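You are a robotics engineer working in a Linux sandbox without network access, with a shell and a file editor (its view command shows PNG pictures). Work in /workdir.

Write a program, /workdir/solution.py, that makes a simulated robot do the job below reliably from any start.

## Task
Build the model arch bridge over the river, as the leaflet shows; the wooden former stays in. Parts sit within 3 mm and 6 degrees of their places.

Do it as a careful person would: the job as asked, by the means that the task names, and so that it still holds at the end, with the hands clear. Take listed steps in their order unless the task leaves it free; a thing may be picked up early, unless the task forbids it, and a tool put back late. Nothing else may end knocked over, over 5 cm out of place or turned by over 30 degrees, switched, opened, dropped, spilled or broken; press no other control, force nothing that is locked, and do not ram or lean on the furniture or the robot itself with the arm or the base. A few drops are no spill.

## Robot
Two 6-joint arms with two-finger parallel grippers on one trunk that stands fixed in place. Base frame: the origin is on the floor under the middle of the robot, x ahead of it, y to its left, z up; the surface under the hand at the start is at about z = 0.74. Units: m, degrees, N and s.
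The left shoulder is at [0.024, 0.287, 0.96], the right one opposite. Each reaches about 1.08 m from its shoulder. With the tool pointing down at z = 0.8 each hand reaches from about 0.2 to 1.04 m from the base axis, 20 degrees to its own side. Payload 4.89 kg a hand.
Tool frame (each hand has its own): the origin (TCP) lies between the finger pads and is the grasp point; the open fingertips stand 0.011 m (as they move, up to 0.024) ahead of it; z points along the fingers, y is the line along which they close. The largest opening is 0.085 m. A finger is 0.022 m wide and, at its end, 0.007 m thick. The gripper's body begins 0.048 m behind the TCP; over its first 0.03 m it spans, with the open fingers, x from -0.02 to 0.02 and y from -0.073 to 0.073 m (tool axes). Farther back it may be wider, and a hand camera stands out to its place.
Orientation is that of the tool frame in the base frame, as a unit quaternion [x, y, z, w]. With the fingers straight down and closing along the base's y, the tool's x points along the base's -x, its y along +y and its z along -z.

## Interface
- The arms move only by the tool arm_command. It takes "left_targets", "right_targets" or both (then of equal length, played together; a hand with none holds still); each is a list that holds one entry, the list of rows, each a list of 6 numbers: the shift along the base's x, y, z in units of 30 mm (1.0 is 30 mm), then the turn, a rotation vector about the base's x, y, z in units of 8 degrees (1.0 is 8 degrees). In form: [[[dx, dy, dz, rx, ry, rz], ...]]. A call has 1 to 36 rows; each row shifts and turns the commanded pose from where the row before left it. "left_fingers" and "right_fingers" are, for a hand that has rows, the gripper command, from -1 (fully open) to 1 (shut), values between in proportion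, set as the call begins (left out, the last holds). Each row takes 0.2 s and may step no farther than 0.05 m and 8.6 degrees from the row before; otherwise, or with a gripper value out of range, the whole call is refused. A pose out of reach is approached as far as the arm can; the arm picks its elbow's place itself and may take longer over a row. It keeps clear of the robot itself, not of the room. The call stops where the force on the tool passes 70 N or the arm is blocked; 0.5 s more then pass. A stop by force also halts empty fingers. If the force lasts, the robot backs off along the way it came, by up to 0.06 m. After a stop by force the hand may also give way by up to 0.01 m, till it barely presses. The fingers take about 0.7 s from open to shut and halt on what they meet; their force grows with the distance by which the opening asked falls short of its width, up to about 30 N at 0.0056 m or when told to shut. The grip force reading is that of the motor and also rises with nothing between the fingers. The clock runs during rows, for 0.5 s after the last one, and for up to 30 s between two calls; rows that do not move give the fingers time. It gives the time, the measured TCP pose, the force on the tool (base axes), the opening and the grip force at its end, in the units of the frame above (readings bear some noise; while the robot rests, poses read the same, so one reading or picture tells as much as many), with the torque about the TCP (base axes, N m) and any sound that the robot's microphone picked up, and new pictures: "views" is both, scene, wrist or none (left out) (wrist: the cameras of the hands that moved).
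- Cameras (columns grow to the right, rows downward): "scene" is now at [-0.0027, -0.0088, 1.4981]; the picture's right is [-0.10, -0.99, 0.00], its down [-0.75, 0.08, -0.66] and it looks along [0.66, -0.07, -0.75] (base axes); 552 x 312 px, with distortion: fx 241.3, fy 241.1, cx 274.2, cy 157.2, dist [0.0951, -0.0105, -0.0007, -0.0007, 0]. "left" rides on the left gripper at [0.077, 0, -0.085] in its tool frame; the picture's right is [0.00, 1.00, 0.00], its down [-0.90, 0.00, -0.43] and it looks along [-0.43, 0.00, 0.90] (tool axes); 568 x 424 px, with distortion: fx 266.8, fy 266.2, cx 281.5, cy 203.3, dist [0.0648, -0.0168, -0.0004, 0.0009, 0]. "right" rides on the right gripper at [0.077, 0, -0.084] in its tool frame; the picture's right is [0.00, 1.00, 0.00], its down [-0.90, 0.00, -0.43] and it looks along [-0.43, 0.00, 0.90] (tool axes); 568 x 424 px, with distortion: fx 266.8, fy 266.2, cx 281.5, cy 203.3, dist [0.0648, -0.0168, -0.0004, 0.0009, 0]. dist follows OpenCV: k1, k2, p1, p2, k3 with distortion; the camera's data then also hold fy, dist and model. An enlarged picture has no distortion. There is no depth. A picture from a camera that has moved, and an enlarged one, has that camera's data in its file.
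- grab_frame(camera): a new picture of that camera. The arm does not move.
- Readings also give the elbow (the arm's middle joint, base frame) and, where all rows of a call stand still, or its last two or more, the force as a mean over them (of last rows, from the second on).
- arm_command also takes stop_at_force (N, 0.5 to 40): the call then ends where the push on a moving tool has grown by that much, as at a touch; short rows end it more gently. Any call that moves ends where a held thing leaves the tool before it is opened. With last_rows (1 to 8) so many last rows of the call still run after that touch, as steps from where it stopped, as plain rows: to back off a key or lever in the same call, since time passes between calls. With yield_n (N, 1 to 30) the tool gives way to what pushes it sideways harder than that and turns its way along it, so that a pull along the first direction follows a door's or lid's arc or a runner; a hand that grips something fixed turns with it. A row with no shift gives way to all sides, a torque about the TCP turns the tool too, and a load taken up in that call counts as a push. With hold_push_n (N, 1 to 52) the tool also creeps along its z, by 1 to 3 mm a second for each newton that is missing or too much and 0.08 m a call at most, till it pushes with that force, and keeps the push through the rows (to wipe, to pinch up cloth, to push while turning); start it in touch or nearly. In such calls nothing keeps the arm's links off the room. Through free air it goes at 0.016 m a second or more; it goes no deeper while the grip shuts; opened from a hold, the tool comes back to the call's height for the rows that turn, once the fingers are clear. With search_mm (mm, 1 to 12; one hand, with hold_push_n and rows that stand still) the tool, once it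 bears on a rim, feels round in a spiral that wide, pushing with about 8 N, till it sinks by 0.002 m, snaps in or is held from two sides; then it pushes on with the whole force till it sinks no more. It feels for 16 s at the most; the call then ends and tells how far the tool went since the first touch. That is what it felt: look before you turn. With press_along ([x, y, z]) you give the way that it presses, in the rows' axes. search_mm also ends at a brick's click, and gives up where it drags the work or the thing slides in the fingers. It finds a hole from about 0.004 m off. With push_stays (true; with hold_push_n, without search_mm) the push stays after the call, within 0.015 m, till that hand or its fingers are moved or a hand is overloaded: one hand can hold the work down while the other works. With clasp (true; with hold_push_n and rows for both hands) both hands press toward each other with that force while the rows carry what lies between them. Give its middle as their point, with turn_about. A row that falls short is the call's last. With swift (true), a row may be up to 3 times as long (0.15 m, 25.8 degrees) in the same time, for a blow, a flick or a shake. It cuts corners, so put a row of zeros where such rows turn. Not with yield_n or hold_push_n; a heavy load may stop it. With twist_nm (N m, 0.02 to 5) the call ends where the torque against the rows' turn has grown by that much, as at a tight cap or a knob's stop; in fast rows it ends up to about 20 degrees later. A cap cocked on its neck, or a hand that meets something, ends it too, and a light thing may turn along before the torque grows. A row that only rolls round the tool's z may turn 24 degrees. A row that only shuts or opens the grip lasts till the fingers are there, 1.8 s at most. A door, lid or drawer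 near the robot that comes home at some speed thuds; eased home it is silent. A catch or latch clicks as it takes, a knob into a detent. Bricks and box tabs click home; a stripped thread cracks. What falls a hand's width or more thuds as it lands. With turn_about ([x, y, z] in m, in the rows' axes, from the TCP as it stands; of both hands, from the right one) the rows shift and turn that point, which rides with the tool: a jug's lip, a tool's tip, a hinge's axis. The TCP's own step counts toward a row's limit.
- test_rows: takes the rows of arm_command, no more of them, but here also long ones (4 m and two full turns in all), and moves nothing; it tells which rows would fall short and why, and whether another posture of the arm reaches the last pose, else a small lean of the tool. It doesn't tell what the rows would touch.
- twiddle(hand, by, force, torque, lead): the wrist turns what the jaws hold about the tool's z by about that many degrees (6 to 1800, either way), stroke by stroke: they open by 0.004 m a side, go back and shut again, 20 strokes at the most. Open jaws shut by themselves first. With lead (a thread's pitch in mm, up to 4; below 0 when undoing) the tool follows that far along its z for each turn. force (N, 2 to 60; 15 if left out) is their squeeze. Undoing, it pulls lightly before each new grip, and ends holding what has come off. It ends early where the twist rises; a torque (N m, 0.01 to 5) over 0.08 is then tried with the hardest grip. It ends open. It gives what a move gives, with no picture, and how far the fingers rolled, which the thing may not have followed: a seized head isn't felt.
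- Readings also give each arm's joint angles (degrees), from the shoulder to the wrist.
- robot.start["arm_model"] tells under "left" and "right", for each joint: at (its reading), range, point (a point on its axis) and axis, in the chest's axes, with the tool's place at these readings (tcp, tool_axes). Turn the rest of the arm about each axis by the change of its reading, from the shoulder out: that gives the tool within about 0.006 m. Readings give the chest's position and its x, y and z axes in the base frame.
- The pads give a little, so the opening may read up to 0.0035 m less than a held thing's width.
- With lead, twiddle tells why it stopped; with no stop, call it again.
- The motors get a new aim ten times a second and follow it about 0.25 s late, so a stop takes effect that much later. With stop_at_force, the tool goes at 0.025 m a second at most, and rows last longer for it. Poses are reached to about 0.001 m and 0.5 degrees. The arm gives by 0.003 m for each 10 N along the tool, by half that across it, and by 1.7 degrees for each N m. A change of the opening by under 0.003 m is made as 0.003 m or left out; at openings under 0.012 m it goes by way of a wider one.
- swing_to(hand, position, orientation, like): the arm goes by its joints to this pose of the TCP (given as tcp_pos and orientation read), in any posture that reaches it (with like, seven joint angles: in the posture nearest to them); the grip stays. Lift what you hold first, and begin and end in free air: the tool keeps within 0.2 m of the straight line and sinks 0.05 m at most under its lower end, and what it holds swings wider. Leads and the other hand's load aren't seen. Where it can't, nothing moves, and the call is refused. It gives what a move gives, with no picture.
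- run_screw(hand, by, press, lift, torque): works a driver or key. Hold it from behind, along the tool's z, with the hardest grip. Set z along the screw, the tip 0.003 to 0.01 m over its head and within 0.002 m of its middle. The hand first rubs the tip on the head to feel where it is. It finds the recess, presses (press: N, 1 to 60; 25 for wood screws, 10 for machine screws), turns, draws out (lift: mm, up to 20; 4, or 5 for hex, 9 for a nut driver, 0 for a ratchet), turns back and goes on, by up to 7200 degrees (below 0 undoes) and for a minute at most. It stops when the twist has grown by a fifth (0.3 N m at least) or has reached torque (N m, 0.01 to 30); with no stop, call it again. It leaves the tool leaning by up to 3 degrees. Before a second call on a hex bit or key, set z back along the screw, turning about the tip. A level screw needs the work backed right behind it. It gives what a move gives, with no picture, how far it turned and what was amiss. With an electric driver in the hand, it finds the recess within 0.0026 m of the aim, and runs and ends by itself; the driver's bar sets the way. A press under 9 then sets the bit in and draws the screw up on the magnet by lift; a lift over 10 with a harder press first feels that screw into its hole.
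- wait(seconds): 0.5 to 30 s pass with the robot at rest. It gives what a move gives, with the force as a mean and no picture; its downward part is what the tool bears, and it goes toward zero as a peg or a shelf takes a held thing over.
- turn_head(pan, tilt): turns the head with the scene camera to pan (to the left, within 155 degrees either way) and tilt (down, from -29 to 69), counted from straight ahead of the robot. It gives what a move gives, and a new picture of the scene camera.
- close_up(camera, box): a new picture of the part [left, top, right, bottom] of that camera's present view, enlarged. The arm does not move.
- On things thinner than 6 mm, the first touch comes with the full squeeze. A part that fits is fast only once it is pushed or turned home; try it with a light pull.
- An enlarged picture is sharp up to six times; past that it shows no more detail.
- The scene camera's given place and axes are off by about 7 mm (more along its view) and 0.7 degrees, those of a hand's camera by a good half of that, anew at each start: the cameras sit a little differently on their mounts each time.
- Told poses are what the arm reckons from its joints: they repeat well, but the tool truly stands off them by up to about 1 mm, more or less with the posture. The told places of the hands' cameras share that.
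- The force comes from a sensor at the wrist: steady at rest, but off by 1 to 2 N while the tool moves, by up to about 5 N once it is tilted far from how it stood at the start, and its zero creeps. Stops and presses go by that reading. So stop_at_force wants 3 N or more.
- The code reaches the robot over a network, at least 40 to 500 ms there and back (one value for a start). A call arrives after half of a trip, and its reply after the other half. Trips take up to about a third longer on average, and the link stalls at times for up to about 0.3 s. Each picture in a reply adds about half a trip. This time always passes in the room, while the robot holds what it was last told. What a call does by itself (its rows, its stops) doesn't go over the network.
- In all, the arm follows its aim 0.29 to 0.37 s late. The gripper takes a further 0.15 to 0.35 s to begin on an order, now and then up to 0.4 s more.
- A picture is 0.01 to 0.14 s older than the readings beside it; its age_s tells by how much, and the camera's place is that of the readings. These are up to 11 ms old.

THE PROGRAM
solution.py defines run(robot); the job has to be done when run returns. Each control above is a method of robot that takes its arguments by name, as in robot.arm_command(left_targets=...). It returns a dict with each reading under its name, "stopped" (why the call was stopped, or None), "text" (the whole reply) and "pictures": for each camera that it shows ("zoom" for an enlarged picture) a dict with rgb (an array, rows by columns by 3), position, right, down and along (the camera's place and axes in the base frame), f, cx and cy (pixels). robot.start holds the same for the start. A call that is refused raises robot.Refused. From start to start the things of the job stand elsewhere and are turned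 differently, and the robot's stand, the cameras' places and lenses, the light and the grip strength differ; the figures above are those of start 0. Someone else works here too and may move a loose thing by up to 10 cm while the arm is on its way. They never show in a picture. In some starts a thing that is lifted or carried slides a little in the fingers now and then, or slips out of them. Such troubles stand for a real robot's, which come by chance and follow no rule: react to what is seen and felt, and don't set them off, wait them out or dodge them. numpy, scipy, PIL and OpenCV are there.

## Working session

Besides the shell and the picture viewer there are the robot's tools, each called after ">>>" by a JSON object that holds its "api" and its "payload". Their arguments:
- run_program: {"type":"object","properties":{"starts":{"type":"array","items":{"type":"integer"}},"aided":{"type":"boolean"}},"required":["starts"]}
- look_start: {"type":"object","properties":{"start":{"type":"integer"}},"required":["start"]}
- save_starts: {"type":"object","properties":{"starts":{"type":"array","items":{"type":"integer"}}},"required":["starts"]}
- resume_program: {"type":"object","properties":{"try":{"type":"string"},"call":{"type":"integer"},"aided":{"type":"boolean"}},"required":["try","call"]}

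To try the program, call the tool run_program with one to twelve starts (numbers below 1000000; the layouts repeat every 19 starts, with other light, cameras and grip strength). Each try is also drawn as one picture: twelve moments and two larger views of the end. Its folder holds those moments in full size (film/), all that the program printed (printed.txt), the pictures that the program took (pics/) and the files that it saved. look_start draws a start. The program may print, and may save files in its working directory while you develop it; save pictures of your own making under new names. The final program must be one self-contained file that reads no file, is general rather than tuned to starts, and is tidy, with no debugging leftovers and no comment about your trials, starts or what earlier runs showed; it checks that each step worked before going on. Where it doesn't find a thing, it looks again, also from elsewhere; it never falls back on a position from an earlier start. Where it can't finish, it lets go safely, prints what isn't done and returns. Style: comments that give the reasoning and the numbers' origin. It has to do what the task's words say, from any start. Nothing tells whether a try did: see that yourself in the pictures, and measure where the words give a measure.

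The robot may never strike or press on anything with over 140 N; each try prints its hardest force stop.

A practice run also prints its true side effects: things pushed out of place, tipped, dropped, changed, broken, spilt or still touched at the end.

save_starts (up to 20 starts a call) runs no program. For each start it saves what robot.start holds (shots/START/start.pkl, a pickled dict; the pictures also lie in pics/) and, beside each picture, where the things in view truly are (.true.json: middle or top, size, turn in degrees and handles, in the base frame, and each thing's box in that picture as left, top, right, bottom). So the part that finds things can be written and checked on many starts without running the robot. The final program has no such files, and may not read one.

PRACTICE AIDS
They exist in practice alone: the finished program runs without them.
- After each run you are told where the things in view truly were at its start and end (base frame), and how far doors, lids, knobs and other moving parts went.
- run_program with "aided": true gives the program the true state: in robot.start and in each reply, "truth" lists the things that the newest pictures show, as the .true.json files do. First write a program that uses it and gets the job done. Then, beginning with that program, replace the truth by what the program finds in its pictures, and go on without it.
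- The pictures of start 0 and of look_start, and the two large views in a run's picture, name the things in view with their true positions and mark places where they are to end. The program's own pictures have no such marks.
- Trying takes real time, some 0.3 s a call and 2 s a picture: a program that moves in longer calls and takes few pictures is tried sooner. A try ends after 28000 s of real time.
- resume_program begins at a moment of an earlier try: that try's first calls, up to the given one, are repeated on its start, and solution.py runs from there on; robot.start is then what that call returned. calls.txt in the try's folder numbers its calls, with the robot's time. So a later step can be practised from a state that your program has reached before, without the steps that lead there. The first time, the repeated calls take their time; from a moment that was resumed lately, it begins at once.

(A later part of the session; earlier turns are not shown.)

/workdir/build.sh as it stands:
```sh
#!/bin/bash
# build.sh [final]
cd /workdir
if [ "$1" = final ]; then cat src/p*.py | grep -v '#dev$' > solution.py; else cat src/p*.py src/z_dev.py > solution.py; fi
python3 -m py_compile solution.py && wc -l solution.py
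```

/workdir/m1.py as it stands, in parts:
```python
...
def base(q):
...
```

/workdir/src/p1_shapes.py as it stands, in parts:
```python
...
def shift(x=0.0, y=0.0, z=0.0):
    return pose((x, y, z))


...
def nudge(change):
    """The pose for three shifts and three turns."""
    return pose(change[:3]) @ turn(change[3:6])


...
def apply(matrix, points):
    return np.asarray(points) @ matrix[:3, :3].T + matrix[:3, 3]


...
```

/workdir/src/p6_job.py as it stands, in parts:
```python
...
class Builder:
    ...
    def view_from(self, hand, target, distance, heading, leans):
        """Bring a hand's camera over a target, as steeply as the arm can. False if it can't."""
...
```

```bash
cd /workdir && cat src/p4_plan.py src/p5_robot.py
```

```text
# ------------------------------------------------------------ the arm's room
# The links are those of robot.start["arm_model"]; side is 1 left and -1 right.

UPPER_ARM, FOREARM, WRIST_ASIDE, WRIST_LINK, TOOL_LENGTH = 425, 392, 134, 100, 242
STRETCH = 813     # shoulder to wrist, 4 mm short of a straight elbow
SPIN_LIMIT = 168  # the last joint stops at 175 degrees


class Posture:
    """Where the wrist's links lie when the tool has a pose, with the elbow up."""

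    def __init__(self, side, tool):
        shoulder = np.array([60, 420 * side, 960.0])
        pointing = tool[:3, 2]
        self.outer = tool[:3, 3] - TOOL_LENGTH * pointing
        x, y, _ = self.outer - shoulder
        heading = np.arctan2(y, x) + side * np.arcsin(min(1, WRIST_ASIDE / np.hypot(x, y)))
        self.hinge = np.array([-np.sin(heading), np.cos(heading), 0])
        self.link = unit(np.cross(pointing, self.hinge))
        self.inner = self.outer - WRIST_LINK * self.link
        line = self.inner + WRIST_ASIDE * side * self.hinge - shoulder
        self.stretch = norm(line)
        self.spin = np.degrees(np.arctan2(tool[:3, 1] @ self.link, -tool[:3, 0] @ self.link))
        # Nearer than 300 mm the arm folds onto itself; along the hinge the wrist is singular.
        self.possible = (300 < self.stretch < STRETCH and abs(self.spin) < SPIN_LIMIT
                         and abs(pointing @ self.hinge) < 0.93)
        out = (self.stretch ** 2 + UPPER_ARM ** 2 - FOREARM ** 2) / (2 * self.stretch)
        elbow = (shoulder + out * unit(line)
                 + np.sqrt(max(UPPER_ARM ** 2 - out ** 2, 0)) * np.cross(unit(line), self.hinge))
        self.bones = np.array([(self.outer + 90 * pointing, self.outer - 15 * pointing),
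                               (self.outer, self.inner - 15 * self.link),
                               (self.inner, shoulder + line), (shoulder + line, elbow)])

    def room(self, points):
        """How far the points stay from the wrist and the forearm, which are 100 mm thick."""
        start, length = self.bones[:, 0], self.bones[:, 1] - self.bones[:, 0]
        floor = self.bones[..., 2].min() - 50
        offsets = points[points[:, 2] > floor - 30, None] - start
        along = ((offsets * length).sum(-1) / (length ** 2).sum(-1)).clip(0, 1)
        return min(norm(offsets - along[..., None] * length, axis=-1).min(initial=1e3) - 50, floor - TABLE)


def between(side, start, end, step=30.0, angle=7.0):
    """Poses from start to end, turning the way round that the last joint allows."""
    spin = Posture(side, start).spin, Posture(side, end).spin
    lean = np.degrees(norm(end[:3, 2] - start[:3, 2]))
    swing = np.degrees(np.arccos(np.clip(Posture(side, start).link @ Posture(side, end).link, -1, 1)))
    turned = norm(difference(start, end)[3:])
    if turned > 20:
        turned = min(abs(spin[1] - spin[0]) + swing + lean, 360)
    count = int(np.ceil(max(norm(end[:3, 3] - start[:3, 3]) / step, turned / angle, 1e-6)))
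    poses = []
    for share in np.arange(1, count + 1) / count:
        tool = pose(start[:3, 3] + share * (end[:3, 3] - start[:3, 3]))
        if turned <= 20:
            tool[:3, :3] = turn(share * difference(start, end)[3:])[:3, :3] @ start[:3, :3]
        else:
            tool[:3, 2] = unit(start[:3, 2] + share * (end[:3, 2] - start[:3, 2]))
            tool[:3, 0] = -Posture(side, tool).link
            tool[:3, 1] = np.cross(tool[:3, 2], tool[:3, 0])
            tool = tool @ turn(Z * (spin[0] + share * (spin[1] - spin[0])))
        poses.append(tool)
    return poses


def fingertip(opening):
    """How far the fingertips stand ahead of the TCP; they swing forward as they shut."""
    return np.interp(opening, (20, 30, 43, 55, 70, 85), (24, 23.6, 22.4, 20.3, 16.5, 11))


class Gripper:
    """The hand's solids in the tool's frame, taken from pictures of it."""

    def __init__(self, opening):
        inner, tip = opening / 2, fingertip(opening)
        finger = [np.vstack([block((-11, 11), (inner, inner + 7.5), [tip]),
                             block((-11, 11), (inner, inner + 14), (tip - 8, tip - 38))]),
                  np.vstack([block((-14, 14), (inner, inner + 16), [tip - 36]),
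                             block((-19.5, 19.5), (inner + 1, inner + 32), (tip - 46, tip - 58)),
                             block((-19.5, 19.5), (5, 71), [-88])])]
        body = [block((-20, 20), (-30, 30), (-92, -55)), block((-38, 38), (-43, 43), (-160, -88)),
                block((-15, 15), (-73, 73), (-104, -88)), block((-60, -35), (-16, 16), (-135, -88))]
        camera = [block((35, 70), (-6, 6), (-122, -98)), block((64, 102), (-14, 14), (-116, -80))]
        parts = finger + [solid * (1, -1, 1) for solid in finger] + body + camera
        self.solids, self.corners = [faces_of(solid) for solid in parts], np.vstack(parts)
        self.in_view = self.solids[:5]
        self.faces = np.vstack(self.solids).astype(np.float32)
        self.firsts = np.cumsum([0] + [len(faces) for faces in self.solids[:-1]])

    def room(self, tool, points):
        local = ((points - tool[:3, 3]) @ tool[:3, :3]).astype(np.float32)
        local = local[((local > (-90, -105, -190)) & (local < (132, 105, 55))).all(1)]
        heights = self.faces[:, :3] @ local.T + self.faces[:, 3:]
        return np.maximum.reduceat(heights, self.firsts).min(initial=30)

    def lowest(self, tool):
        return (self.corners @ tool[2, :3]).min() + tool[2, 3]


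@functools.lru_cache(None)
def _gripper(opening):
    return Gripper(opening)


def gripper(opening):
    return _gripper(round(opening))


def cloud_of(things, near=None):
    """The things' surface points, if need be only those within the arm's sweep of a point."""
    points = np.vstack([thing.cloud for thing in things] + [np.empty((0, 3))])
    if near is not None:
        points = points[(norm(points - near, axis=1) < 190) | (points[:, 2] > TABLE + 60)]
    return points


def room_at(side, tool, opening, points):
    """The least distance of hand and arm from the points, or -1 where the arm can't get."""
    posture = Posture(side, tool)
    return min(gripper(opening).room(tool, points), posture.room(points)) if posture.possible else -1


# ------------------------------------------------------------------ grasps

HOVER = 22  # over its seat a part is then clear of the longest peg and the deepest hole


@dataclass
class Move:
    """One carry: the thing is taken at tool pose `pick` and let go at `put`."""
    thing: Thing
    goal: np.ndarray
    side: int
    pick: np.ndarray
    put: np.ndarray
    width: float
    cost: float
    opening: float = 0.0
    release: float = 0.0


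def alike(shape, place):
    """The poses in which a shape looks as it does at `place`."""
    count = shape.alike or 24
    return [place @ turn(Z * 360 * k / count) for k in range(count)]


def grasps(thing, table):
    """(cost, tool pose, width) for the ways to pinch a thing as it lies."""
    shape = thing.shape
    for place in [thing.pose] if shape.alike else alike(shape, thing.pose)[:12]:
        for rank, (axis, width, points) in enumerate(shape.grips):
            closing = place[:3, :3] @ axis
            if abs(closing[2]) > (0.5 if shape.alike else 0.07):
                continue
            down = unit(closing * closing[2] - Z)
            for way, tilt in itertools.product((closing, -closing), (0, 6, -6, 12, -12, 24, -24, 36, -36, 48, -48)):
                pointing = turn(way * tilt)[:3, :3] @ down
                axes = np.c_[np.cross(way, pointing), way, pointing]
                for number, point in enumerate(points):
                    # The pads reach 11 mm past the point, or as far as leaves 2.5 mm to the table.
                    tool = pose(apply(place, point) - pointing * (fingertip(width) - 11), axes)
                    back = max(0, (table + 2.5 - gripper(width).lowest(tool)) / -pointing[2])
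                    for short in (back, back + 3):
                        if short < 8:
                            yield (10 * rank + 1.5 * ((number + 1) // 2) + short / 2 + (tilt / 20) ** 2,
                                   shift(*-pointing * short) @ tool, width)


def finger_room(side, tool, width, points, lift):
    """(cost, opening) for going down to a tool pose or up from it; None if it's too tight."""
    if not Posture(side, shift(z=lift) @ tool).possible or room_at(side, tool, width, points) < 1.2:
        return None
    options = []
    for extra, cost in ((14, 0), (9, 1.5), (6, 4)):
        room = min(room_at(side, shift(z=height) @ tool, width + extra, points) for height in (0, 14, 30, lift))
        if room > 1.5:
            options.append((cost + 2.5 * max(0, 7 - room), width + extra))
        if room > 7:
            break
    stretched = max(0, Posture(side, tool).stretch - 780) / 5
    return (min(options)[0] + stretched, min(options)[1]) if options else None


def best_move(thing, goals, others, table, sides=(1, -1), liking=lambda move: 0, limit=np.inf):
    """The cheapest carry that takes a thing to one of the goals, or None."""
    moves, back = [], inv(thing.pose)
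    carries = [(goal, place @ back) for goal in goals for place in alike(thing.shape, goal)]
    for cost, pick, width in grasps(thing, table):
        for side in sides:
            if Posture(side, pick).possible:
                for goal, carry in carries:
                    put = carry @ pick
                    tilt = np.degrees(np.arccos(min(1, -put[2, 2])))
                    if tilt < 52 and abs(put[2, 1]) < 0.15:
                        move = Move(thing, goal, side, pick, put, width, cost + (tilt / 20) ** 2)
                        move.cost += liking(move)
                        moves.append(move)
    here, own = cloud_of(others, thing.middle), thing.cloud
    there, picks, best = {}, {}, None
    for move in sorted(moves, key=lambda move: move.cost):
        if move.cost >= limit:
            break
        key = move.side, id(move.pick)
        if key not in picks:
            # The fingers have to pass the thing itself, and start 12 mm over its top.
            lift = max(30, own[:, 2].max() + 12 - gripper(move.width).lowest(move.pick))
            fits = gripper(move.width + 8).room(move.pick, own) > 2.5
            picks[key] = fits and finger_room(move.side, move.pick, move.width, here, lift)
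        if not picks[key] or move.cost + picks[key][0] >= limit or gripper(move.width).lowest(move.put) < table + 2:
            continue
        if id(move.goal) not in there:
            there[id(move.goal)] = cloud_of(others, move.goal[:3, 3])
        put = finger_room(move.side, move.put, move.width, there[id(move.goal)], HOVER + 25)
        if put and move.cost + picks[key][0] + put[0] < limit:
            move.cost += picks[key][0] + put[0]
            move.opening, move.release = picks[key][1], put[1]
            best, limit = move, move.cost
    return best


# -------------------------------------------------------------------- ways

def way_between(side, start, end, opening, things, table, held=None, rise=(0, 0), floor=0):
    """The lowest free way as a list of tool poses, or None.

    It goes straight up by rise[0] at least, then across, no lower than `floor`
    where the arm reaches that high, and straight down by rise[1] at least.
    `held` is a thing with its pose in the tool's frame.
    """
    points = cloud_of(things)
    hand = gripper(opening)

    def free(tool, margin):
        lowest = min(hand.lowest(tool), (apply(tool, held.corners)[:, 2].min() if held else np.inf))
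        near = points[points[:, 2] > lowest - margin]
        if lowest < table + margin or room_at(side, tool, opening, near) < margin:
            return False
        if held:
            local = apply(inv(tool @ held.pose), near)
            local = local[norm(local - held.shape.middle, axis=1) < held.shape.radius + margin]
            return outside(held.shape.solids, local).min(initial=margin) >= margin
        return True

    def raised(tool, least, level):
        height = max(least, level - tool[2, 3])
        while height > least + 5 and not Posture(side, shift(z=height) @ tool).possible:
            height -= 5
        return shift(z=height) @ tool

    lowest = max(floor, min(start[2, 3] + rise[0], end[2, 3] + rise[1]))
    middle = (start[:3, 3] + end[:3, 3]) / 2
    detours = [None] + [middle + offset for offset in block((-200, -100, 0, 100), (-200, -100, 0, 100, 200), [0])]
    options = [(height + (0 if detour is None else 50 + norm(detour - middle) / 2 + 20 * halt), height, number, halt)
               for height in range(0, 201, 20) for number, detour in enumerate(detours)
               for halt in (False, True)[:1 + bool(number)]]
    for margin in (15, 8, 4):
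        for _, height, number, halt in sorted(options):
            first, last = raised(start, rise[0], lowest + height), raised(end, rise[1], lowest + height)
            corners = [first, last]
            if number:
                # The hand turns at the detour's corner, or half on either side of it.
                spot = np.r_[detours[number][:2], lowest + height]
                halfway = between(side, first, last)
                turns = (first, last) if halt else (halfway[len(halfway) // 2],)
                corners[1:1] = [pose(spot, tool[:3, :3]) for tool in turns]
            if all(free(tool, margin) for tool in corners) and all(
                    free(tool, margin) for a, b in zip(corners, corners[1:])
                    for tool in between(side, a, b, 20, 10)[::-1]):
                return corners + [end]
    return None


# --------------------------------------------------------------- the robot

class Trouble(Exception):
    """A step didn't work; the message says what was seen or felt."""


LENS = pose((76.8, 0, -84.5), np.array([(0, 1, 0), (-0.9026, 0, -0.4305), (-0.4305, 0, 0.9026)]).T)


def camera_pose(picture):
    axes = Rotation.from_matrix(np.c_[picture["right"], picture["down"], picture["along"]])
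    return pose(1000 * np.asarray(picture["position"]), axes.as_matrix())


class Camera:
    """Takes enlarged pictures, which are sharper than plain ones and free of distortion."""

    def __init__(self, robot, name):
        self.robot, self.name, self.plain = robot, name, robot.start["pictures"][name]
        self.mount = np.eye(4)  # from the told pose to the true one
        self.grey = None

    def told(self, picture=None):
        return camera_pose(self.plain)

    def look(self, points, detail=0.0, screens=()):
        """A view of the points, from as many pictures as `detail` pixels per mm take."""
        local = apply(inv(self.told() @ self.mount), points)
        flat = (local[:, :2] / local[:, 2:].clip(20)).clip(-1.3, 1.3)
        squared = (flat ** 2).sum(1, keepdims=True)
        k1, k2 = self.plain["dist"][:2]
        pixels = flat * (1 + k1 * squared + k2 * squared ** 2) * self.plain["f"] + (self.plain["cx"], self.plain["cy"])
        size = np.array(self.plain["rgb"].shape[1::-1])
        low, high = np.clip([pixels.min(0), pixels.max(0)], 0, size - 1)
        counts = np.ceil((high - low) / size * detail * local[:, 2].mean() / self.plain["f"]).clip(1)
        half = np.maximum((high - low) / counts / 2 + 3, size / 12)  # six times is the most that helps
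        views = []
        for tile in np.ndindex(*counts.astype(int)):
            middle = low + (np.add(tile, 0.5)) * (high - low) / counts
            box = np.clip([middle - half, middle + half], 0, size - 1).round().astype(int)
            picture = self.robot.close_up(camera=self.name, box=box.ravel().tolist())["pictures"]["zoom"]
            views.append(View(picture["rgb"], self.told(picture) @ self.mount, picture["f"],
                              (picture["cx"], picture["cy"]), screens))
        return stitched(views)


class Head(Camera):
    def face(self, pan, tilt):
        self.plain = self.robot.turn_head(pan=pan, tilt=tilt)["pictures"]["scene"]


class Hand(Camera):
    """One arm with its gripper and its camera."""

    def __init__(self, robot, name, side):
        super().__init__(robot, name)
        self.side, self.reply = side, robot.start
        self.aim = self.tool  # rows add up on the commanded pose, so it is tracked here
        self.held = None      # a thing, with its pose in the tool's frame
        self.home = pose((400, 580 * side, 1080), np.diag([-1.0, 1, -1]))  # out of the head's view

    @property
    def tool(self):
        return pose(1000 * np.array(self.reply[self.name + "_tcp_pos"]),
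                    Rotation.from_quat(self.reply[self.name + "_orientation"]).as_matrix())

    @property
    def opening(self):
        return 1000 * self.reply[self.name + "_opening"]

    @property
    def force(self):
        return np.array(self.reply[self.name + "_wrist_force"])

    @property
    def screen(self):
        return gripper(self.opening).in_view, self.tool

    def told(self, picture=None):
        # A picture's axes are told more finely than the tool's, but its place fits the TCP worse.
        lens = self.tool @ LENS
        return pose(lens[:3, 3], camera_pose(picture)[:3, :3]) if picture else lens

    def look(self, points, detail=0.0):
        return super().look(points, detail, [self.screen])

    def play(self, poses, **options):
        """Pass through the poses, one each 0.2 s. Returns why the arm stopped early, or None."""
        for first in range(0, len(poses), 36):
            rows = []
            for target in poses[first:first + 36]:
                rows.append((difference(self.aim, target) / (30, 30, 30, 8, 8, 8)).tolist())
                self.aim = target
            self.reply = self.robot.arm_command(**{self.name + "_targets": [rows]}, **options)
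            if self.reply["stopped"]:
                note("stopped", self.name, self.reply["stopped"], self.force, self.tool[:3, 3], self.opening)  #dev
                self.aim = self.tool
                return self.reply["stopped"]
        return None

    def move(self, *corners, **options):
        """Go through free air along straight lines, easing round the corners."""
        poses, start = [], self.aim
        for corner in corners:
            line = between(self.side, start, corner, 15, 3.5)
            poses += line[:1] + line[2:-1:2] + line[-1:] * 2
            start = corner
        stopped = self.play(poses, **options)
        miss = difference(start, self.tool)
        if stopped or norm(miss[:3]) > 3 or norm(miss[3:]) > 2:
            self.aim = self.tool
            raise Trouble(stopped or f"the {self.name} arm fell short by {miss.round(1)}")
        # Half of what is left counts as a lasting offset of the commanded pose.
        self.aim = shift(*miss[:3] / 2) @ pose(start[:3, 3], turn(miss[3:] / 2)[:3, :3] @ start[:3, :3])

    def feel(self, target, step, force):
        """Go straight to a pose in short rows, up to a push of `force` N."""
        return self.play(between(self.side, self.aim, target, step, 1), stop_at_force=force)

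    def fingers(self, opening):
        """The option that asks for an opening; the command runs from 85.2 mm down to 0."""
        return {self.name + "_fingers": float(np.clip(1 - opening / 42.6, -1, 1))}

    def open_to(self, opening):
        self.play([self.aim] * 4, **self.fingers(opening))

    def viewpoint(self, target, distance, sight, heading):
        """The tool pose whose camera sees a target along `sight`, with the fingers toward `heading`."""
        ahead = turn(Z * heading)[:3, 0]
        right = unit(np.cross(sight, ahead)) * -1
        # 6 degrees above the picture's middle, the target stays clear of the fingers.
        camera = pose(target - distance * sight, np.c_[right, np.cross(sight, right), sight]) @ turn(X * -6)
        return camera @ inv(LENS)
```

```bash
cd /workdir && cat src/p6_job.py src/z_dev.py
```

```text
# ----------------------------------------------------------------- the job

def box_round(things, margin):
    corners = np.vstack([thing.corners for thing in things])
    return (corners[:, None] + margin * np.vstack([np.eye(3), -np.eye(3)])).reshape(-1, 3)


class Builder:
    def __init__(self, robot):
        self.head = Head(robot, "scene")
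        self.hands = {1: Hand(robot, "left", 1), -1: Hand(robot, "right", -1)}
        self.base = None
        self.fixtures, self.loose, self.built = [], [], []

    @property
    def table(self):
        return self.base.pose[2, 3] if self.base else TABLE

    def things(self, but=None):
        return [thing for thing in self.fixtures + self.loose + self.built if thing is not but]

    # -- getting about

    def travel(self, hand, target, rise=(0, 0), **options):
        """Take a hand to a pose, with the other one parked."""
        other = self.hands[-hand.side]
        if target is not hand.home and norm(other.tool[:3, 3] - other.home[:3, 3]) > 20:
            self.travel(other, other.home)
        # An empty hand keeps over the trees, in case one stands elsewhere by now.
        way = way_between(hand.side, hand.aim, target, hand.opening if hand.held else max(hand.opening, 60),
                          self.things(), self.table, hand.held, rise, floor=0 if hand.held else self.table + 145)
        if way is None:
            raise Trouble(f"no free way for the {hand.name} hand")
        hand.move(*way, **options)

    def park(self):
        for hand in self.hands.values():
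            if norm(hand.tool[:3, 3] - hand.home[:3, 3]) > 20:
                self.travel(hand, hand.home)

    def view_from(self, hand, target, distance, heading, leans):
        """Bring a hand's camera over a target, as steeply as the arm can. False if it can't."""
        outward = unit((target - (60, 420 * hand.side, 0)) * (1, 1, 0))
        for lean, swing in itertools.product(leans, (0, 20, -20, 40, -40)):
            sight = outward * np.sin(np.radians(lean)) - Z * np.cos(np.radians(lean))
            tool = hand.viewpoint(target, distance, sight, heading + swing)
            if room_at(hand.side, tool, 85, cloud_of(self.things())) > 25 and gripper(85).lowest(tool) > self.table + 125:
                self.travel(hand, tool, **hand.fingers(85))
                return True
        return False

    # -- getting to know the table

    def find_base(self):
        self.park()
        for pan, tilt in ((0, 46), (25, 46), (-25, 46), (0, 60)):
            self.head.face(pan, tilt)
            frame = turn(Z * pan) @ shift(z=TABLE)
            places = grid(frame, (450, 1000), (-350, 350))
            view = self.head.look(places, 0.45)
            self.head.grey = grey_in(view, grid(frame, (600, 900), (-250, 250)))
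            found = search([Finder(view, self.head.grey, places.mean(0))], {BASE: 1}, places, [])
            note("base", view, found)  #dev
            if found:
                self.base, = self.fixtures = found
                return
        raise Trouble("the base is nowhere in view")

    def calibrate(self):
        """Find each hand camera's mount and the base's pose from views all round the base."""
        # Until the leaflet has been found, the hands assume that it stands right behind the mat.
        self.fixtures.append(Thing(LEAFLET, self.base.pose @ shift(y=-170)))
        shots = []
        for hand in self.hands.values():
            for heading, leans in ((-90, (0, 15, 30)), (0, (45, 35)), (90, (0, 15, 30)), (180, (0, 15, 30)), (0, (10, 20))):
                if self.view_from(hand, self.base.middle, 270, heading * hand.side, leans):
                    view = hand.look(box_round([self.base], 35))
                    hand.grey = grey_in(view, grid(self.base.pose, (-170, 170), (-120, 100)))
                    finder = Finder(view, hand.grey, self.base.middle)
                    found = search([finder], {BASE: 1}, grid(self.base.pose, (-40, 40), (-40, 40)), [])
                    note("calibrate", view, found)  #dev
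                    if found:
                        shots.append((hand, view, view.camera, found[0].pose))
            if sum(shot[0] is hand for shot in shots) < 3:
                raise Trouble(f"the {hand.name} hand doesn't see the base from enough sides")
        start = shots[0][3]

        def arrange(values):
            base = Thing(BASE, start @ shift(*values[12:15]) @ turn(Z * values[15]))
            return [(view, told @ nudge(values[:6] if hand.side > 0 else values[6:12]), base)
                    for hand, view, told, _ in shots]

        # The mounts' spread is the robot's own figure; the table's height is known to about 1 mm.
        values, support = fit(arrange, [3, 3, 5, 0.5, 0.5, 0.5] * 2 + [5, 5, 1, 1], reaches=(8, 6, 4, 2.5, 1.5, 1, 0.7))
        note("mounts", values, support)  #dev
        if support < 0.6:
            raise Trouble("the hands' views of the base don't agree")
        self.hands[1].mount, self.hands[-1].mount = nudge(values[:6]), nudge(values[6:12])
        seen, self.base.pose = self.base.pose, arrange(values)[0][2].pose
        self.head.mount = inv(self.head.told()) @ self.base.pose @ inv(seen) @ self.head.told()

    def overview(self, hand, about, heading=0):
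        """A finder for a hand's picture of the table 250 mm round a point, or None."""
        if not self.view_from(hand, about, 430, heading, (0, 10, 20, 30, 40)):
            return None
        view = hand.look(grid(pose(about), (-250, 250), (-250, 250), 250))
        hand.grey = grey_in(view, grid(self.base.pose, *MAT))
        return Finder(view, hand.grey, about)

    def head_finder(self):
        """A finder for the head's picture of the whole workplace, corrected on the base."""
        self.park()
        view = self.head.look(apply(self.base.pose, block((-520, 380), (-270, 340), (0, 110))), 0.8)
        told = view.camera @ inv(self.head.mount)
        start = self.head.mount
        values, _ = fit(lambda values: [(view, told @ start @ nudge(values), self.base)],
                        [7, 7, 10, 0.7, 0.7, 0.7], self.built)
        self.head.mount = start @ nudge(values)
        self.head.grey = grey_in(view, grid(self.base.pose, *MAT))
        return Finder(view, self.head.grey, self.base.middle)

    def survey(self):
        frame = self.base.pose
        finders = [self.overview(self.hands[side], apply(frame, (170 * side, 20, 0))) for side in (-1, 1)]
        finders = [finder for finder in finders if finder] + [self.head_finder()]
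        self.fixtures = [self.base]
        self.fixtures += search(finders[-1:], {LEAFLET: 1}, grid(frame, (-200, 200), (-280, -120)), self.fixtures)
        self.fixtures += search(finders[-1:], {RACK: 1, STAND: 1}, grid(frame, (-520, 380), (-150, 150)), self.fixtures)
        self.loose = search(finders, KIT, grid(frame, (-420, 380), (-250, 340)), self.fixtures)
        for finder in finders:  #dev
            note("survey", finder.view, self.things())  #dev

    def missing(self):
        counts = {shape: number - sum(thing.shape is shape for thing in self.loose + self.built)
                  for shape, number in KIT.items()}
        return {shape: number for shape, number in counts.items() if number > 0}

    def look_for_missing(self, near):
        """Search round a point, then with the head, then over the whole workplace."""
        frame = self.base.pose
        places = grid(frame, (-440, 400), (-260, 400))
        side = 1 if near[1] > 0 else -1
        stops = [(side, np.r_[near[:2], self.table], 0), None] + [
            (side, apply(frame, (x * side, y, 0)), heading)
            for x, y, heading in ((100, -120, -90 * side), (250, 0, 90 * side), (130, 220, 0)) for side in (side, -side)]
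        for stop in stops:
            if not self.missing():
                return
            finder = self.overview(self.hands[stop[0]], *stop[1:]) if stop else self.head_finder()
            if finder:
                found = search([finder], self.missing(), places, self.things())
                note("missing", finder.view, found)  #dev
                self.loose += found

    # -- one part

    def confirm(self, hand, thing):
        """Measure a loose thing with the hand's camera; it is forgotten if it isn't there."""
        view = hand.look(box_round([thing], 22))
        finder, others = Finder(view, hand.grey, thing.middle), self.things(thing)
        seen = fitted(view, thing, others, ON_TABLE)
        score = finder.judged(seen, others)[0]
        note("confirm", view, [seen], score, difference(thing.pose, seen.pose)[[0, 1, 5]])  #dev
        if score < CONVINCING or seen.score < 0.55:
            self.loose.remove(thing)
            raise Trouble(f"the {thing.shape.name} is no longer where it was")
        change, thing.pose = seen.pose @ inv(thing.pose), seen.pose
        return change if thing.shape.alike else shift(*seen.middle - apply(inv(change), seen.middle))

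    def pick(self, hand, move):
        thing = move.thing
        top = thing.corners[:, 2].max()
        lift = max(30, top + 12 - gripper(move.width).lowest(move.pick))
        self.travel(hand, shift(z=lift) @ move.pick, **hand.fingers(move.opening))
        before = Thing(thing.shape, thing.pose)
        tool = self.confirm(hand, thing) @ move.pick
        if apart(before, thing) > 5:
            raise Trouble(f"the {thing.shape.name} lies a little elsewhere")
        hand.move(shift(z=lift) @ tool)
        if hand.feel(tool, 4, 12):
            hand.move(shift(z=lift) @ tool)
            raise Trouble(f"the fingers met something on the way down to the {thing.shape.name}")
        try:
            self.confirm(hand, thing)
        except Trouble:
            hand.move(shift(z=lift) @ tool)
            raise
        hand.open_to(0)
        note("shut", hand.opening, move.width, hand.force, difference(tool, hand.tool))  #dev
        if abs(hand.opening - move.width) > 3:
            hand.open_to(move.opening)
            hand.move(shift(z=lift) @ tool)
            raise Trouble(f"the fingers didn't shut on the {thing.shape.name}'s width")
        # The pads centre the thing and square it to them.
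        grip, planned = inv(hand.tool) @ thing.pose, inv(move.pick) @ before.pose
        slide = difference(planned, grip)
        hand.held = Thing(thing.shape, pose(planned[:3, 3] + slide[:3] * (1, 0, 1),
                                            turn(Y * slide[4])[:3, :3] @ planned[:3, :3]))
        self.loose.remove(thing)

    def measure_over(self, hand, goal, guides):
        """Measure the held thing and its guides in the same pictures. Returns the corrected goal."""
        shape, tool, grip = hand.held.shape, hand.tool, hand.held.pose
        both = [Thing(shape, tool @ grip), Thing(shape, goal)]
        near = hand.look(box_round(both, 30))
        far = self.head.look(box_round(both + [self.base], 15), screens=[hand.screen])
        frame, far_camera = pose(goal[:3, 3]), far.camera
        rest = [thing for thing in self.things() if thing not in guides]

        def arrange(values):
            held = Thing(shape, tool @ nudge(values) @ grip)
            offset = frame @ shift(*values[6:9]) @ turn(Z * values[9]) @ inv(frame)
            shown = [held] + [Thing(thing.shape, offset @ thing.pose) for thing in guides]
            return ([(near, near.camera, thing) for thing in shown]
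                    + [(far, offset @ far_camera @ shift(*values[10:13]), thing) for thing in shown])

        spread = [2, 0.3, 2, 0.3 if shape.alike else 1.5, 3, 0.3] + [0.7, 0.7, 0.4, 0.2] + [0.5, 0.5, 0.5]
        values, support = fit(arrange, spread, rest)
        hand.held = Thing(shape, nudge(values) @ grip)
        own = fitted(near, Thing(shape, tool @ hand.held.pose), self.things(), [0.01] * 6, reaches=(1,)).score
        note("over", near, [t for v, _, t in arrange(values) if v is near], values, support, own)  #dev
        note("overhead", far, [t for v, _, t in arrange(values) if v is far])  #dev
        return frame @ shift(*values[6:9]) @ turn(Z * values[9]) @ inv(frame) @ goal

    def seat(self, hand, goal):
        """Lower the held thing until it bears. Returns how far it stays above its seat."""
        put = goal @ inv(hand.held.pose)
        hand.move(shift(z=HOVER - 8) @ put)
        miss = difference(shift(z=HOVER - 8) @ put, hand.tool)
        free = hand.force
        hand.feel(shift(z=-2.5) @ put, 0.7, 10)
        gap = difference(put, hand.tool)
        note("seat", miss, gap, hand.force - free)  #dev
        return gap[2]

    def place(self, hand, move, guides):
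        shape = hand.held.shape
        goal = min(alike(shape, move.goal),
                   key=lambda place: norm(difference(place @ inv(hand.held.pose), move.put)[3:]))
        self.travel(hand, shift(z=HOVER) @ goal @ inv(hand.held.pose), rise=(25, 3))
        goal = self.measure_over(hand, goal, guides)
        for offset in [(0, 0), (1.5, 0), (-1.5, 0), (0, 1.5), (0, -1.5)]:
            if self.seat(hand, shift(*offset) @ goal) < 1.8:
                break
        else:
            raise Trouble(f"the {shape.name} doesn't go home")
        hand.play([shift(z=1.0) @ hand.aim])
        hand.open_to(move.release)
        hand.held = None
        hand.move(shift(z=HOVER + 25) @ hand.aim)
        thing = Thing(shape, goal)
        view = hand.look(box_round([thing], 25))
        seen = fitted(view, thing, self.things(), (1.5, 1.5, 1, 3, 3, 3))
        note("placed", view, [seen], seen.score, difference(pose(thing.middle), pose(seen.middle))[:3], difference(thing.pose, seen.pose)[3:])  #dev
        self.built.append(Thing(shape, goal))

    def step(self, shape, seats):
        """Put one part of a shape on one of the seats. Returns that seat."""
        def liking(move):
            hand = self.hands[move.side]
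            return 1.5 * (norm(hand.tool[:3, 3] - hand.home[:3, 3]) < 20)

        best = None
        for thing in self.loose:
            if thing.shape is shape:
                best = best_move(thing, seats, self.things(thing), self.table, liking=liking,
                                 limit=best.cost if best else np.inf) or best
        if best is None:
            raise Trouble(f"no {shape.name} can be taken to its seat")
        hand = self.hands[best.side]
        note("move", shape.name, hand.name, best.thing.middle, best.cost, best.pick[:3, 2], best.put[:3, 2], best.opening, best.release)  #dev
        self.last = best.thing.middle
        self.pick(hand, best)
        guides = [thing for thing in self.built if thing.shape is DECK] if shape is PARAPET else [self.base] + self.built
        self.place(hand, best, guides)
        return best.goal

    def build(self):
        self.find_base()
        self.calibrate()
        self.survey()
        self.last = self.base.middle
        for shape, seats in STEPS:
            seats = [self.base.pose @ seat for seat in seats]
            for attempt in range(8):
                if not seats:
                    break
                self.look_for_missing(self.last)
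                try:
                    taken = self.step(shape, seats)
                    seats = [seat for seat in seats if seat is not taken]
                except Trouble as trouble:
                    print(trouble)
                    if any(hand.held for hand in self.hands.values()):
                        raise
        self.park()


def run(robot):
    builder = Builder(robot)
    try:  #dev
        builder.build()
    finally:  #dev
        note("end")  #dev


import time as _time, pickle as _pickle, os as _os
_N={'k':0,'t':_time.time(),'truth':{}}
np.set_printoptions(precision=2,suppress=True,linewidth=200)
_run=run
def run(robot):
    _N['robot']=robot
    class Spy:
        def __getattr__(s,n):
            a=getattr(robot,n)
            if not callable(a) or isinstance(a,type): return a
            def f(**k):
                r=a(**k);_N['calls']=_N.get('calls',0)+1;_N['clock']=r.get('clock',_N.get('clock'))
                if r.get('truth'): _N['truth']=r['truth']
                return r
            return f
    _run(Spy())
def note(tag,*a):
    out=[]
    if a and isinstance(a[0],View):
        v,things=a[:2];a=a[2:];_N['k']+=1;out.append(f"#{_N['k']}")
        _pickle.dump(dict(rgb=v.rgb.clip(0,255).astype(np.uint8),camera=v.camera,f=v.f,centre=v.centre,screens=v.screens,things=[(t.shape.name,t.pose) for t in things]),open(f"n{_N['k']:03d}_{tag}.pkl",'wb'))
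        if tag in('base','missing') or tag=='survey' and v.rgb.shape[1]>600: out+=[f'{t.shape.name[:9]} {t.score:.2f} {t.middle.round()};' for t in things]
    for x in a: out.append(f'{x:.2f}' if isinstance(x,(float,np.floating)) else str(x))
    print(f"[{_N.get('calls',0)} {_N.get('clock') or 0:.0f}s {_time.time()-_N['t']:.0f}r]",tag,*out,flush=True)
```

```bash
cd /workdir && python3 - <<'E'
import re
p='src/p6_job.py';s=open(p).read()
s=s.replace("""            (side, apply(frame, (x * side, y, 0)), heading)
            for x, y, heading in ((100, -120, -90 * side), (250, 0, 90 * side), (130, 220, 0)) for side in (side, -side)]""","""            (each, apply(frame, (x * each, y, 0)), heading * each)
            for x, y, heading in ((100, -120, -90), (250, 0, 90), (130, 220, 0)) for each in (side, -side)]""")
s=s.replace("""            for heading, leans in ((-90, (0, 15, 30)), (0, (45, 35)), (90, (0, 15, 30)), (180, (0, 15, 30)), (0, (10, 20))):
                if self.view_from(hand, self.base.middle, 270, heading * hand.side, leans):""","""            for heading, distance, leans in ((-90, 250, (0, 15, 30)), (0, 270, (45, 35)), (90, 250, (0, 15, 30)),
                                             (180, 270, (0, 15, 30)), (0, 420, (10, 20, 30))):
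                if self.view_from(hand, self.base.middle, distance, heading * hand.side, leans):""")
s=s.replace("""            return [(view, told @ nudge(values[:6] if hand.side > 0 else values[6:12]), base)
                    for hand, view, told, _ in shots]""","""            return [(view, shift(*hand.side * values[16:]) @ told @ nudge(values[:6] if hand.side > 0 else values[6:12]), base)
                    for hand, view, told, _ in shots]""")
s=s.replace("+ [5, 5, 1, 1], reaches","+ [5, 5, 1, 1] + [0.5] * 3, reaches")
s=s.replace("""        seen, self.base.pose = self.base.pose""","""        for hand in self.hands.values():
            hand.offset = hand.side * values[16:]
            hand.aim = shift(*hand.offset) @ hand.aim
        seen, self.base.pose = self.base.pose""")
s=s.replace("spread = [2, 0.3, 2, 0.3 if shape.alike else 1.5, 3, 0.3] + [0.7, 0.7, 0.4, 0.2]","spread = [2, 0.8, 2, 0.4 if shape.alike else 1.5, 3, 0.4] + [1.2, 1.2, 0.6, 0.3]")
open(p,'w').write(s)
p='src/p5_robot.py';s=open(p).read()
s=s.replace("""        self.side, self.reply = side, robot.start
""","""        self.side, self.reply = side, robot.start
        self.offset = np.zeros(3)  # of the true tool from the told one
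""")
s=s.replace("""np.array(self.reply[self.name + "_tcp_pos"]),""","""np.array(self.reply[self.name + "_tcp_pos"]) + self.offset,""")
open(p,'w').write(s)
E
./build.sh
```

```text
1453 solution.py
```

>>> {"api": "run_program", "payload": {"starts": [0]}}

```text
start 0: the program ran to its end; ended at 699 s after 268 calls; force stops 0; side effects: none; picture: runs/012_start0/film.png
truly, at the start (base frame, m): brick abutment middle [0.473, 0.123, 0.765], turned 152.0 degrees; curved brick spandrel middle [0.68, 0.181, 0.763], turned 87.0 degrees; brick abutment middle [0.565, -0.105, 0.765], turned -105.0 degrees; curved brick spandrel middle [0.678, -0.23, 0.763], turned 115.0 degrees; wooden arch former middle [0.78, 0.179, 0.77], turned -20.0 degrees; brick arch segment middle [0.594, 0.007, 0.749], turned 33.0 degrees; brick arch segment middle [0.601, -0.184, 0.749], turned 153.0 degrees; brick arch segment middle [0.511, -0.005, 0.749], turned -88.0 degrees; brick arch segment middle [0.592, 0.194, 0.749], turned 162.0 degrees; keystone middle [0.617, 0.092, 0.749], turned -25.0 degrees; road deck middle [0.83, -0.026, 0.746], turned -93.0 degrees; parapet wall middle [0.744, 0.27, 0.751], turned -6.0 degrees; parapet wall middle [0.789, -0.354, 0.751], turned -11.0 degrees; model poplar tree middle [0.89, -0.173, 0.791], turned 177.0 degrees; model poplar tree middle [0.571, -0.252, 0.791], turned 131.0 degrees; plastered partition middle [0.611, -0.433, 0.79], turned -90.0 degrees
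truly, at the end (base frame, m): brick abutment middle [0.706, -0.11, 0.773], turned -90.0 degrees; curved brick spandrel middle [0.706, 0.039, 0.815], turned 90.0 degrees; brick abutment middle [0.706, 0.05, 0.773], turned 90.0 degrees; curved brick spandrel middle [0.706, -0.097, 0.815], turned -90.0 degrees; wooden arch former middle [0.706, -0.03, 0.78], turned -90.0 degrees; brick arch segment middle [0.707, -0.078, 0.797], turned -90.0 degrees; brick arch segment middle [0.706, -0.057, 0.813], turned 90.0 degrees; brick arch segment middle [0.706, -0.003, 0.813], turned -90.0 degrees; brick arch segment middle [0.706, 0.018, 0.797], turned -90.0 degrees; keystone middle [0.706, -0.029, 0.819], turned -90.0 degrees; road deck middle [0.705, -0.029, 0.834], turned 90.0 degrees; parapet wall middle [0.725, -0.029, 0.846], turned -90.0 degrees; parapet wall middle [0.685, -0.028, 0.846], turned -90.0 degrees; model poplar tree middle [0.759, -0.121, 0.795], turned -33.0 degrees; door panel middle [0.611, -0.523, 0.775], turned -90.0 degrees; plastered partition middle [0.611, -0.433, 0.79], turned -90.0 degrees
9.5  751.24] 3.23 [ 0.  0. -1.] [ 0.  0. -1.] 22.50 22.50
[208 531s 494r] confirm #70 0.94 [-0.16  1.01 -0.2 ]
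[211 535s 497r] confirm #71 0.91 [0.04 0.09 0.  ]
[212 538s 499r] shut 8.40 8.50 [ 0.5 -0.8  0.4] [-0.17  0.49  0.15 -0.01 -0.11 -0.32]
[215 543s 507r] over #72 [ 0.04  0.07 -0.39  0.22 -0.13  0.14  0.41  1.02  0.35  0.07  0.71 -0.29  0.62] 0.97 0.93
[215 543s 507r] overhead #73
[217 550s 516r] seat [-0.1   0.46  0.04 -0.1  -0.02 -0.17] [ 0.2   0.26  0.04 -0.1  -0.18 -0.25] [-1.1 -0.3  5.5]
[221 555s 522r] placed #74 1.00 [-0.15  0.34  0.65] [ 0.49 -0.08 -0.18]
[221 555s 524r] move parapet right [ 788.8  -354.44  751.23] 6.23 [-0. -0. -1.] [ 0.  0. -1.] 22.50 22.50
[224 572s 536r] confirm #75 0.86 [ 0.28  0.6  -0.03]
[227 576s 539r] confirm #76 0.85 [-0.33  0.19  0.01]
[228 578s 541r] shut 8.40 8.50 [ 0.2 -0.2  0.7] [-0.15  0.5  -0.22 -0.14 -0.22 -0.36]
[231 585s 550r] over #77 [-2.56  0.11 -0.29  0.13  0.12  0.08  0.57 -0.4   0.27 -0.06  1.03 -0.46  0.39] 0.94 0.96
[231 585s 550r] overhead #78
[233 592s 562r] seat [-0.86 -0.32  0.03  0.28  0.04 -0.22] [-0.36  0.18  0.13  0.11  0.04 -0.06] [-1.5 -1.3  6.9]
[237 597s 570r] placed #79 1.00 [-0.5   0.35  0.19] [ 1.54 -0.28 -0.12]
[237 597s 590r] move tree right [ 570.75 -252.39  791.38] 0.18 [-0.08 -0.07 -0.99] [-0.1   0.   -0.99] 44.50 44.50
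[239 625s 608r] confirm #80 0.70 [ 0.52  0.31 -4.55]
[242 631s 612r] confirm #81 0.56 [ 0.1  -0.07 -4.02]
[243 633s 614r] shut 29.60 30.50 [-0.1  0.4  0.9] [-0.3  -0.16  0.79  0.18  0.17 -0.02]
[246 640s 623r] over #82 [ 1.48  0.16 -0.39  0.65 -0.74 -0.   -0.97  0.6  -0.45 -0.18  0.15 -0.81 -0.81] 0.69 0.85
[246 640s 623r] overhead #83
[248 647s 631r] seat [ 0.   -0.05  0.01 -0.33 -0.23 -0.1 ] [ 0.4  -0.45  1.11  0.13 -0.23 -0.13] [-1.2 -0.9  8.2]
[252 652s 636r] placed #84 0.95 [ 2.11 -0.35 -0.06] [ 0.14 -1.74  0.02]
[252 652s 642r] move tree right [ 890.68 -173.64  791.39] 0.18 [ 0.09  0.05 -0.99] [-0.1   0.   -0.99] 44.50 44.50
[254 662s 649r] confirm #85 0.68 [-0.49  0.9  -5.02]
[257 668s 654r] confirm #86 0.54 [ 0.17 -0.22 -1.92]
[258 671s 656r] shut 29.30 30.50 [0.4 0.1 0.9] [-0.07 -0.29  0.69 -0.1   0.03  0.34]
[261 678s 668r] over #87 [ 0.15  0.33 -0.57  0.37  0.15 -0.    0.48  0.18  0.52 -0.03  0.07 -0.83 -0.32] 0.76 0.86
[261 678s 668r] overhead #88
[263 686s 676r] seat [ 0.07  0.77  0.44 -0.1  -0.23  0.02] [ 0.27  0.47 -0.16 -0.1  -0.23  0.02] [-0.9  0.1  4.3]
[267 690s 681r] placed #89 0.89 [-0.45  0.13 -0.14] [-0.44  1.12  1.35]
[268 698s 686r] end
```

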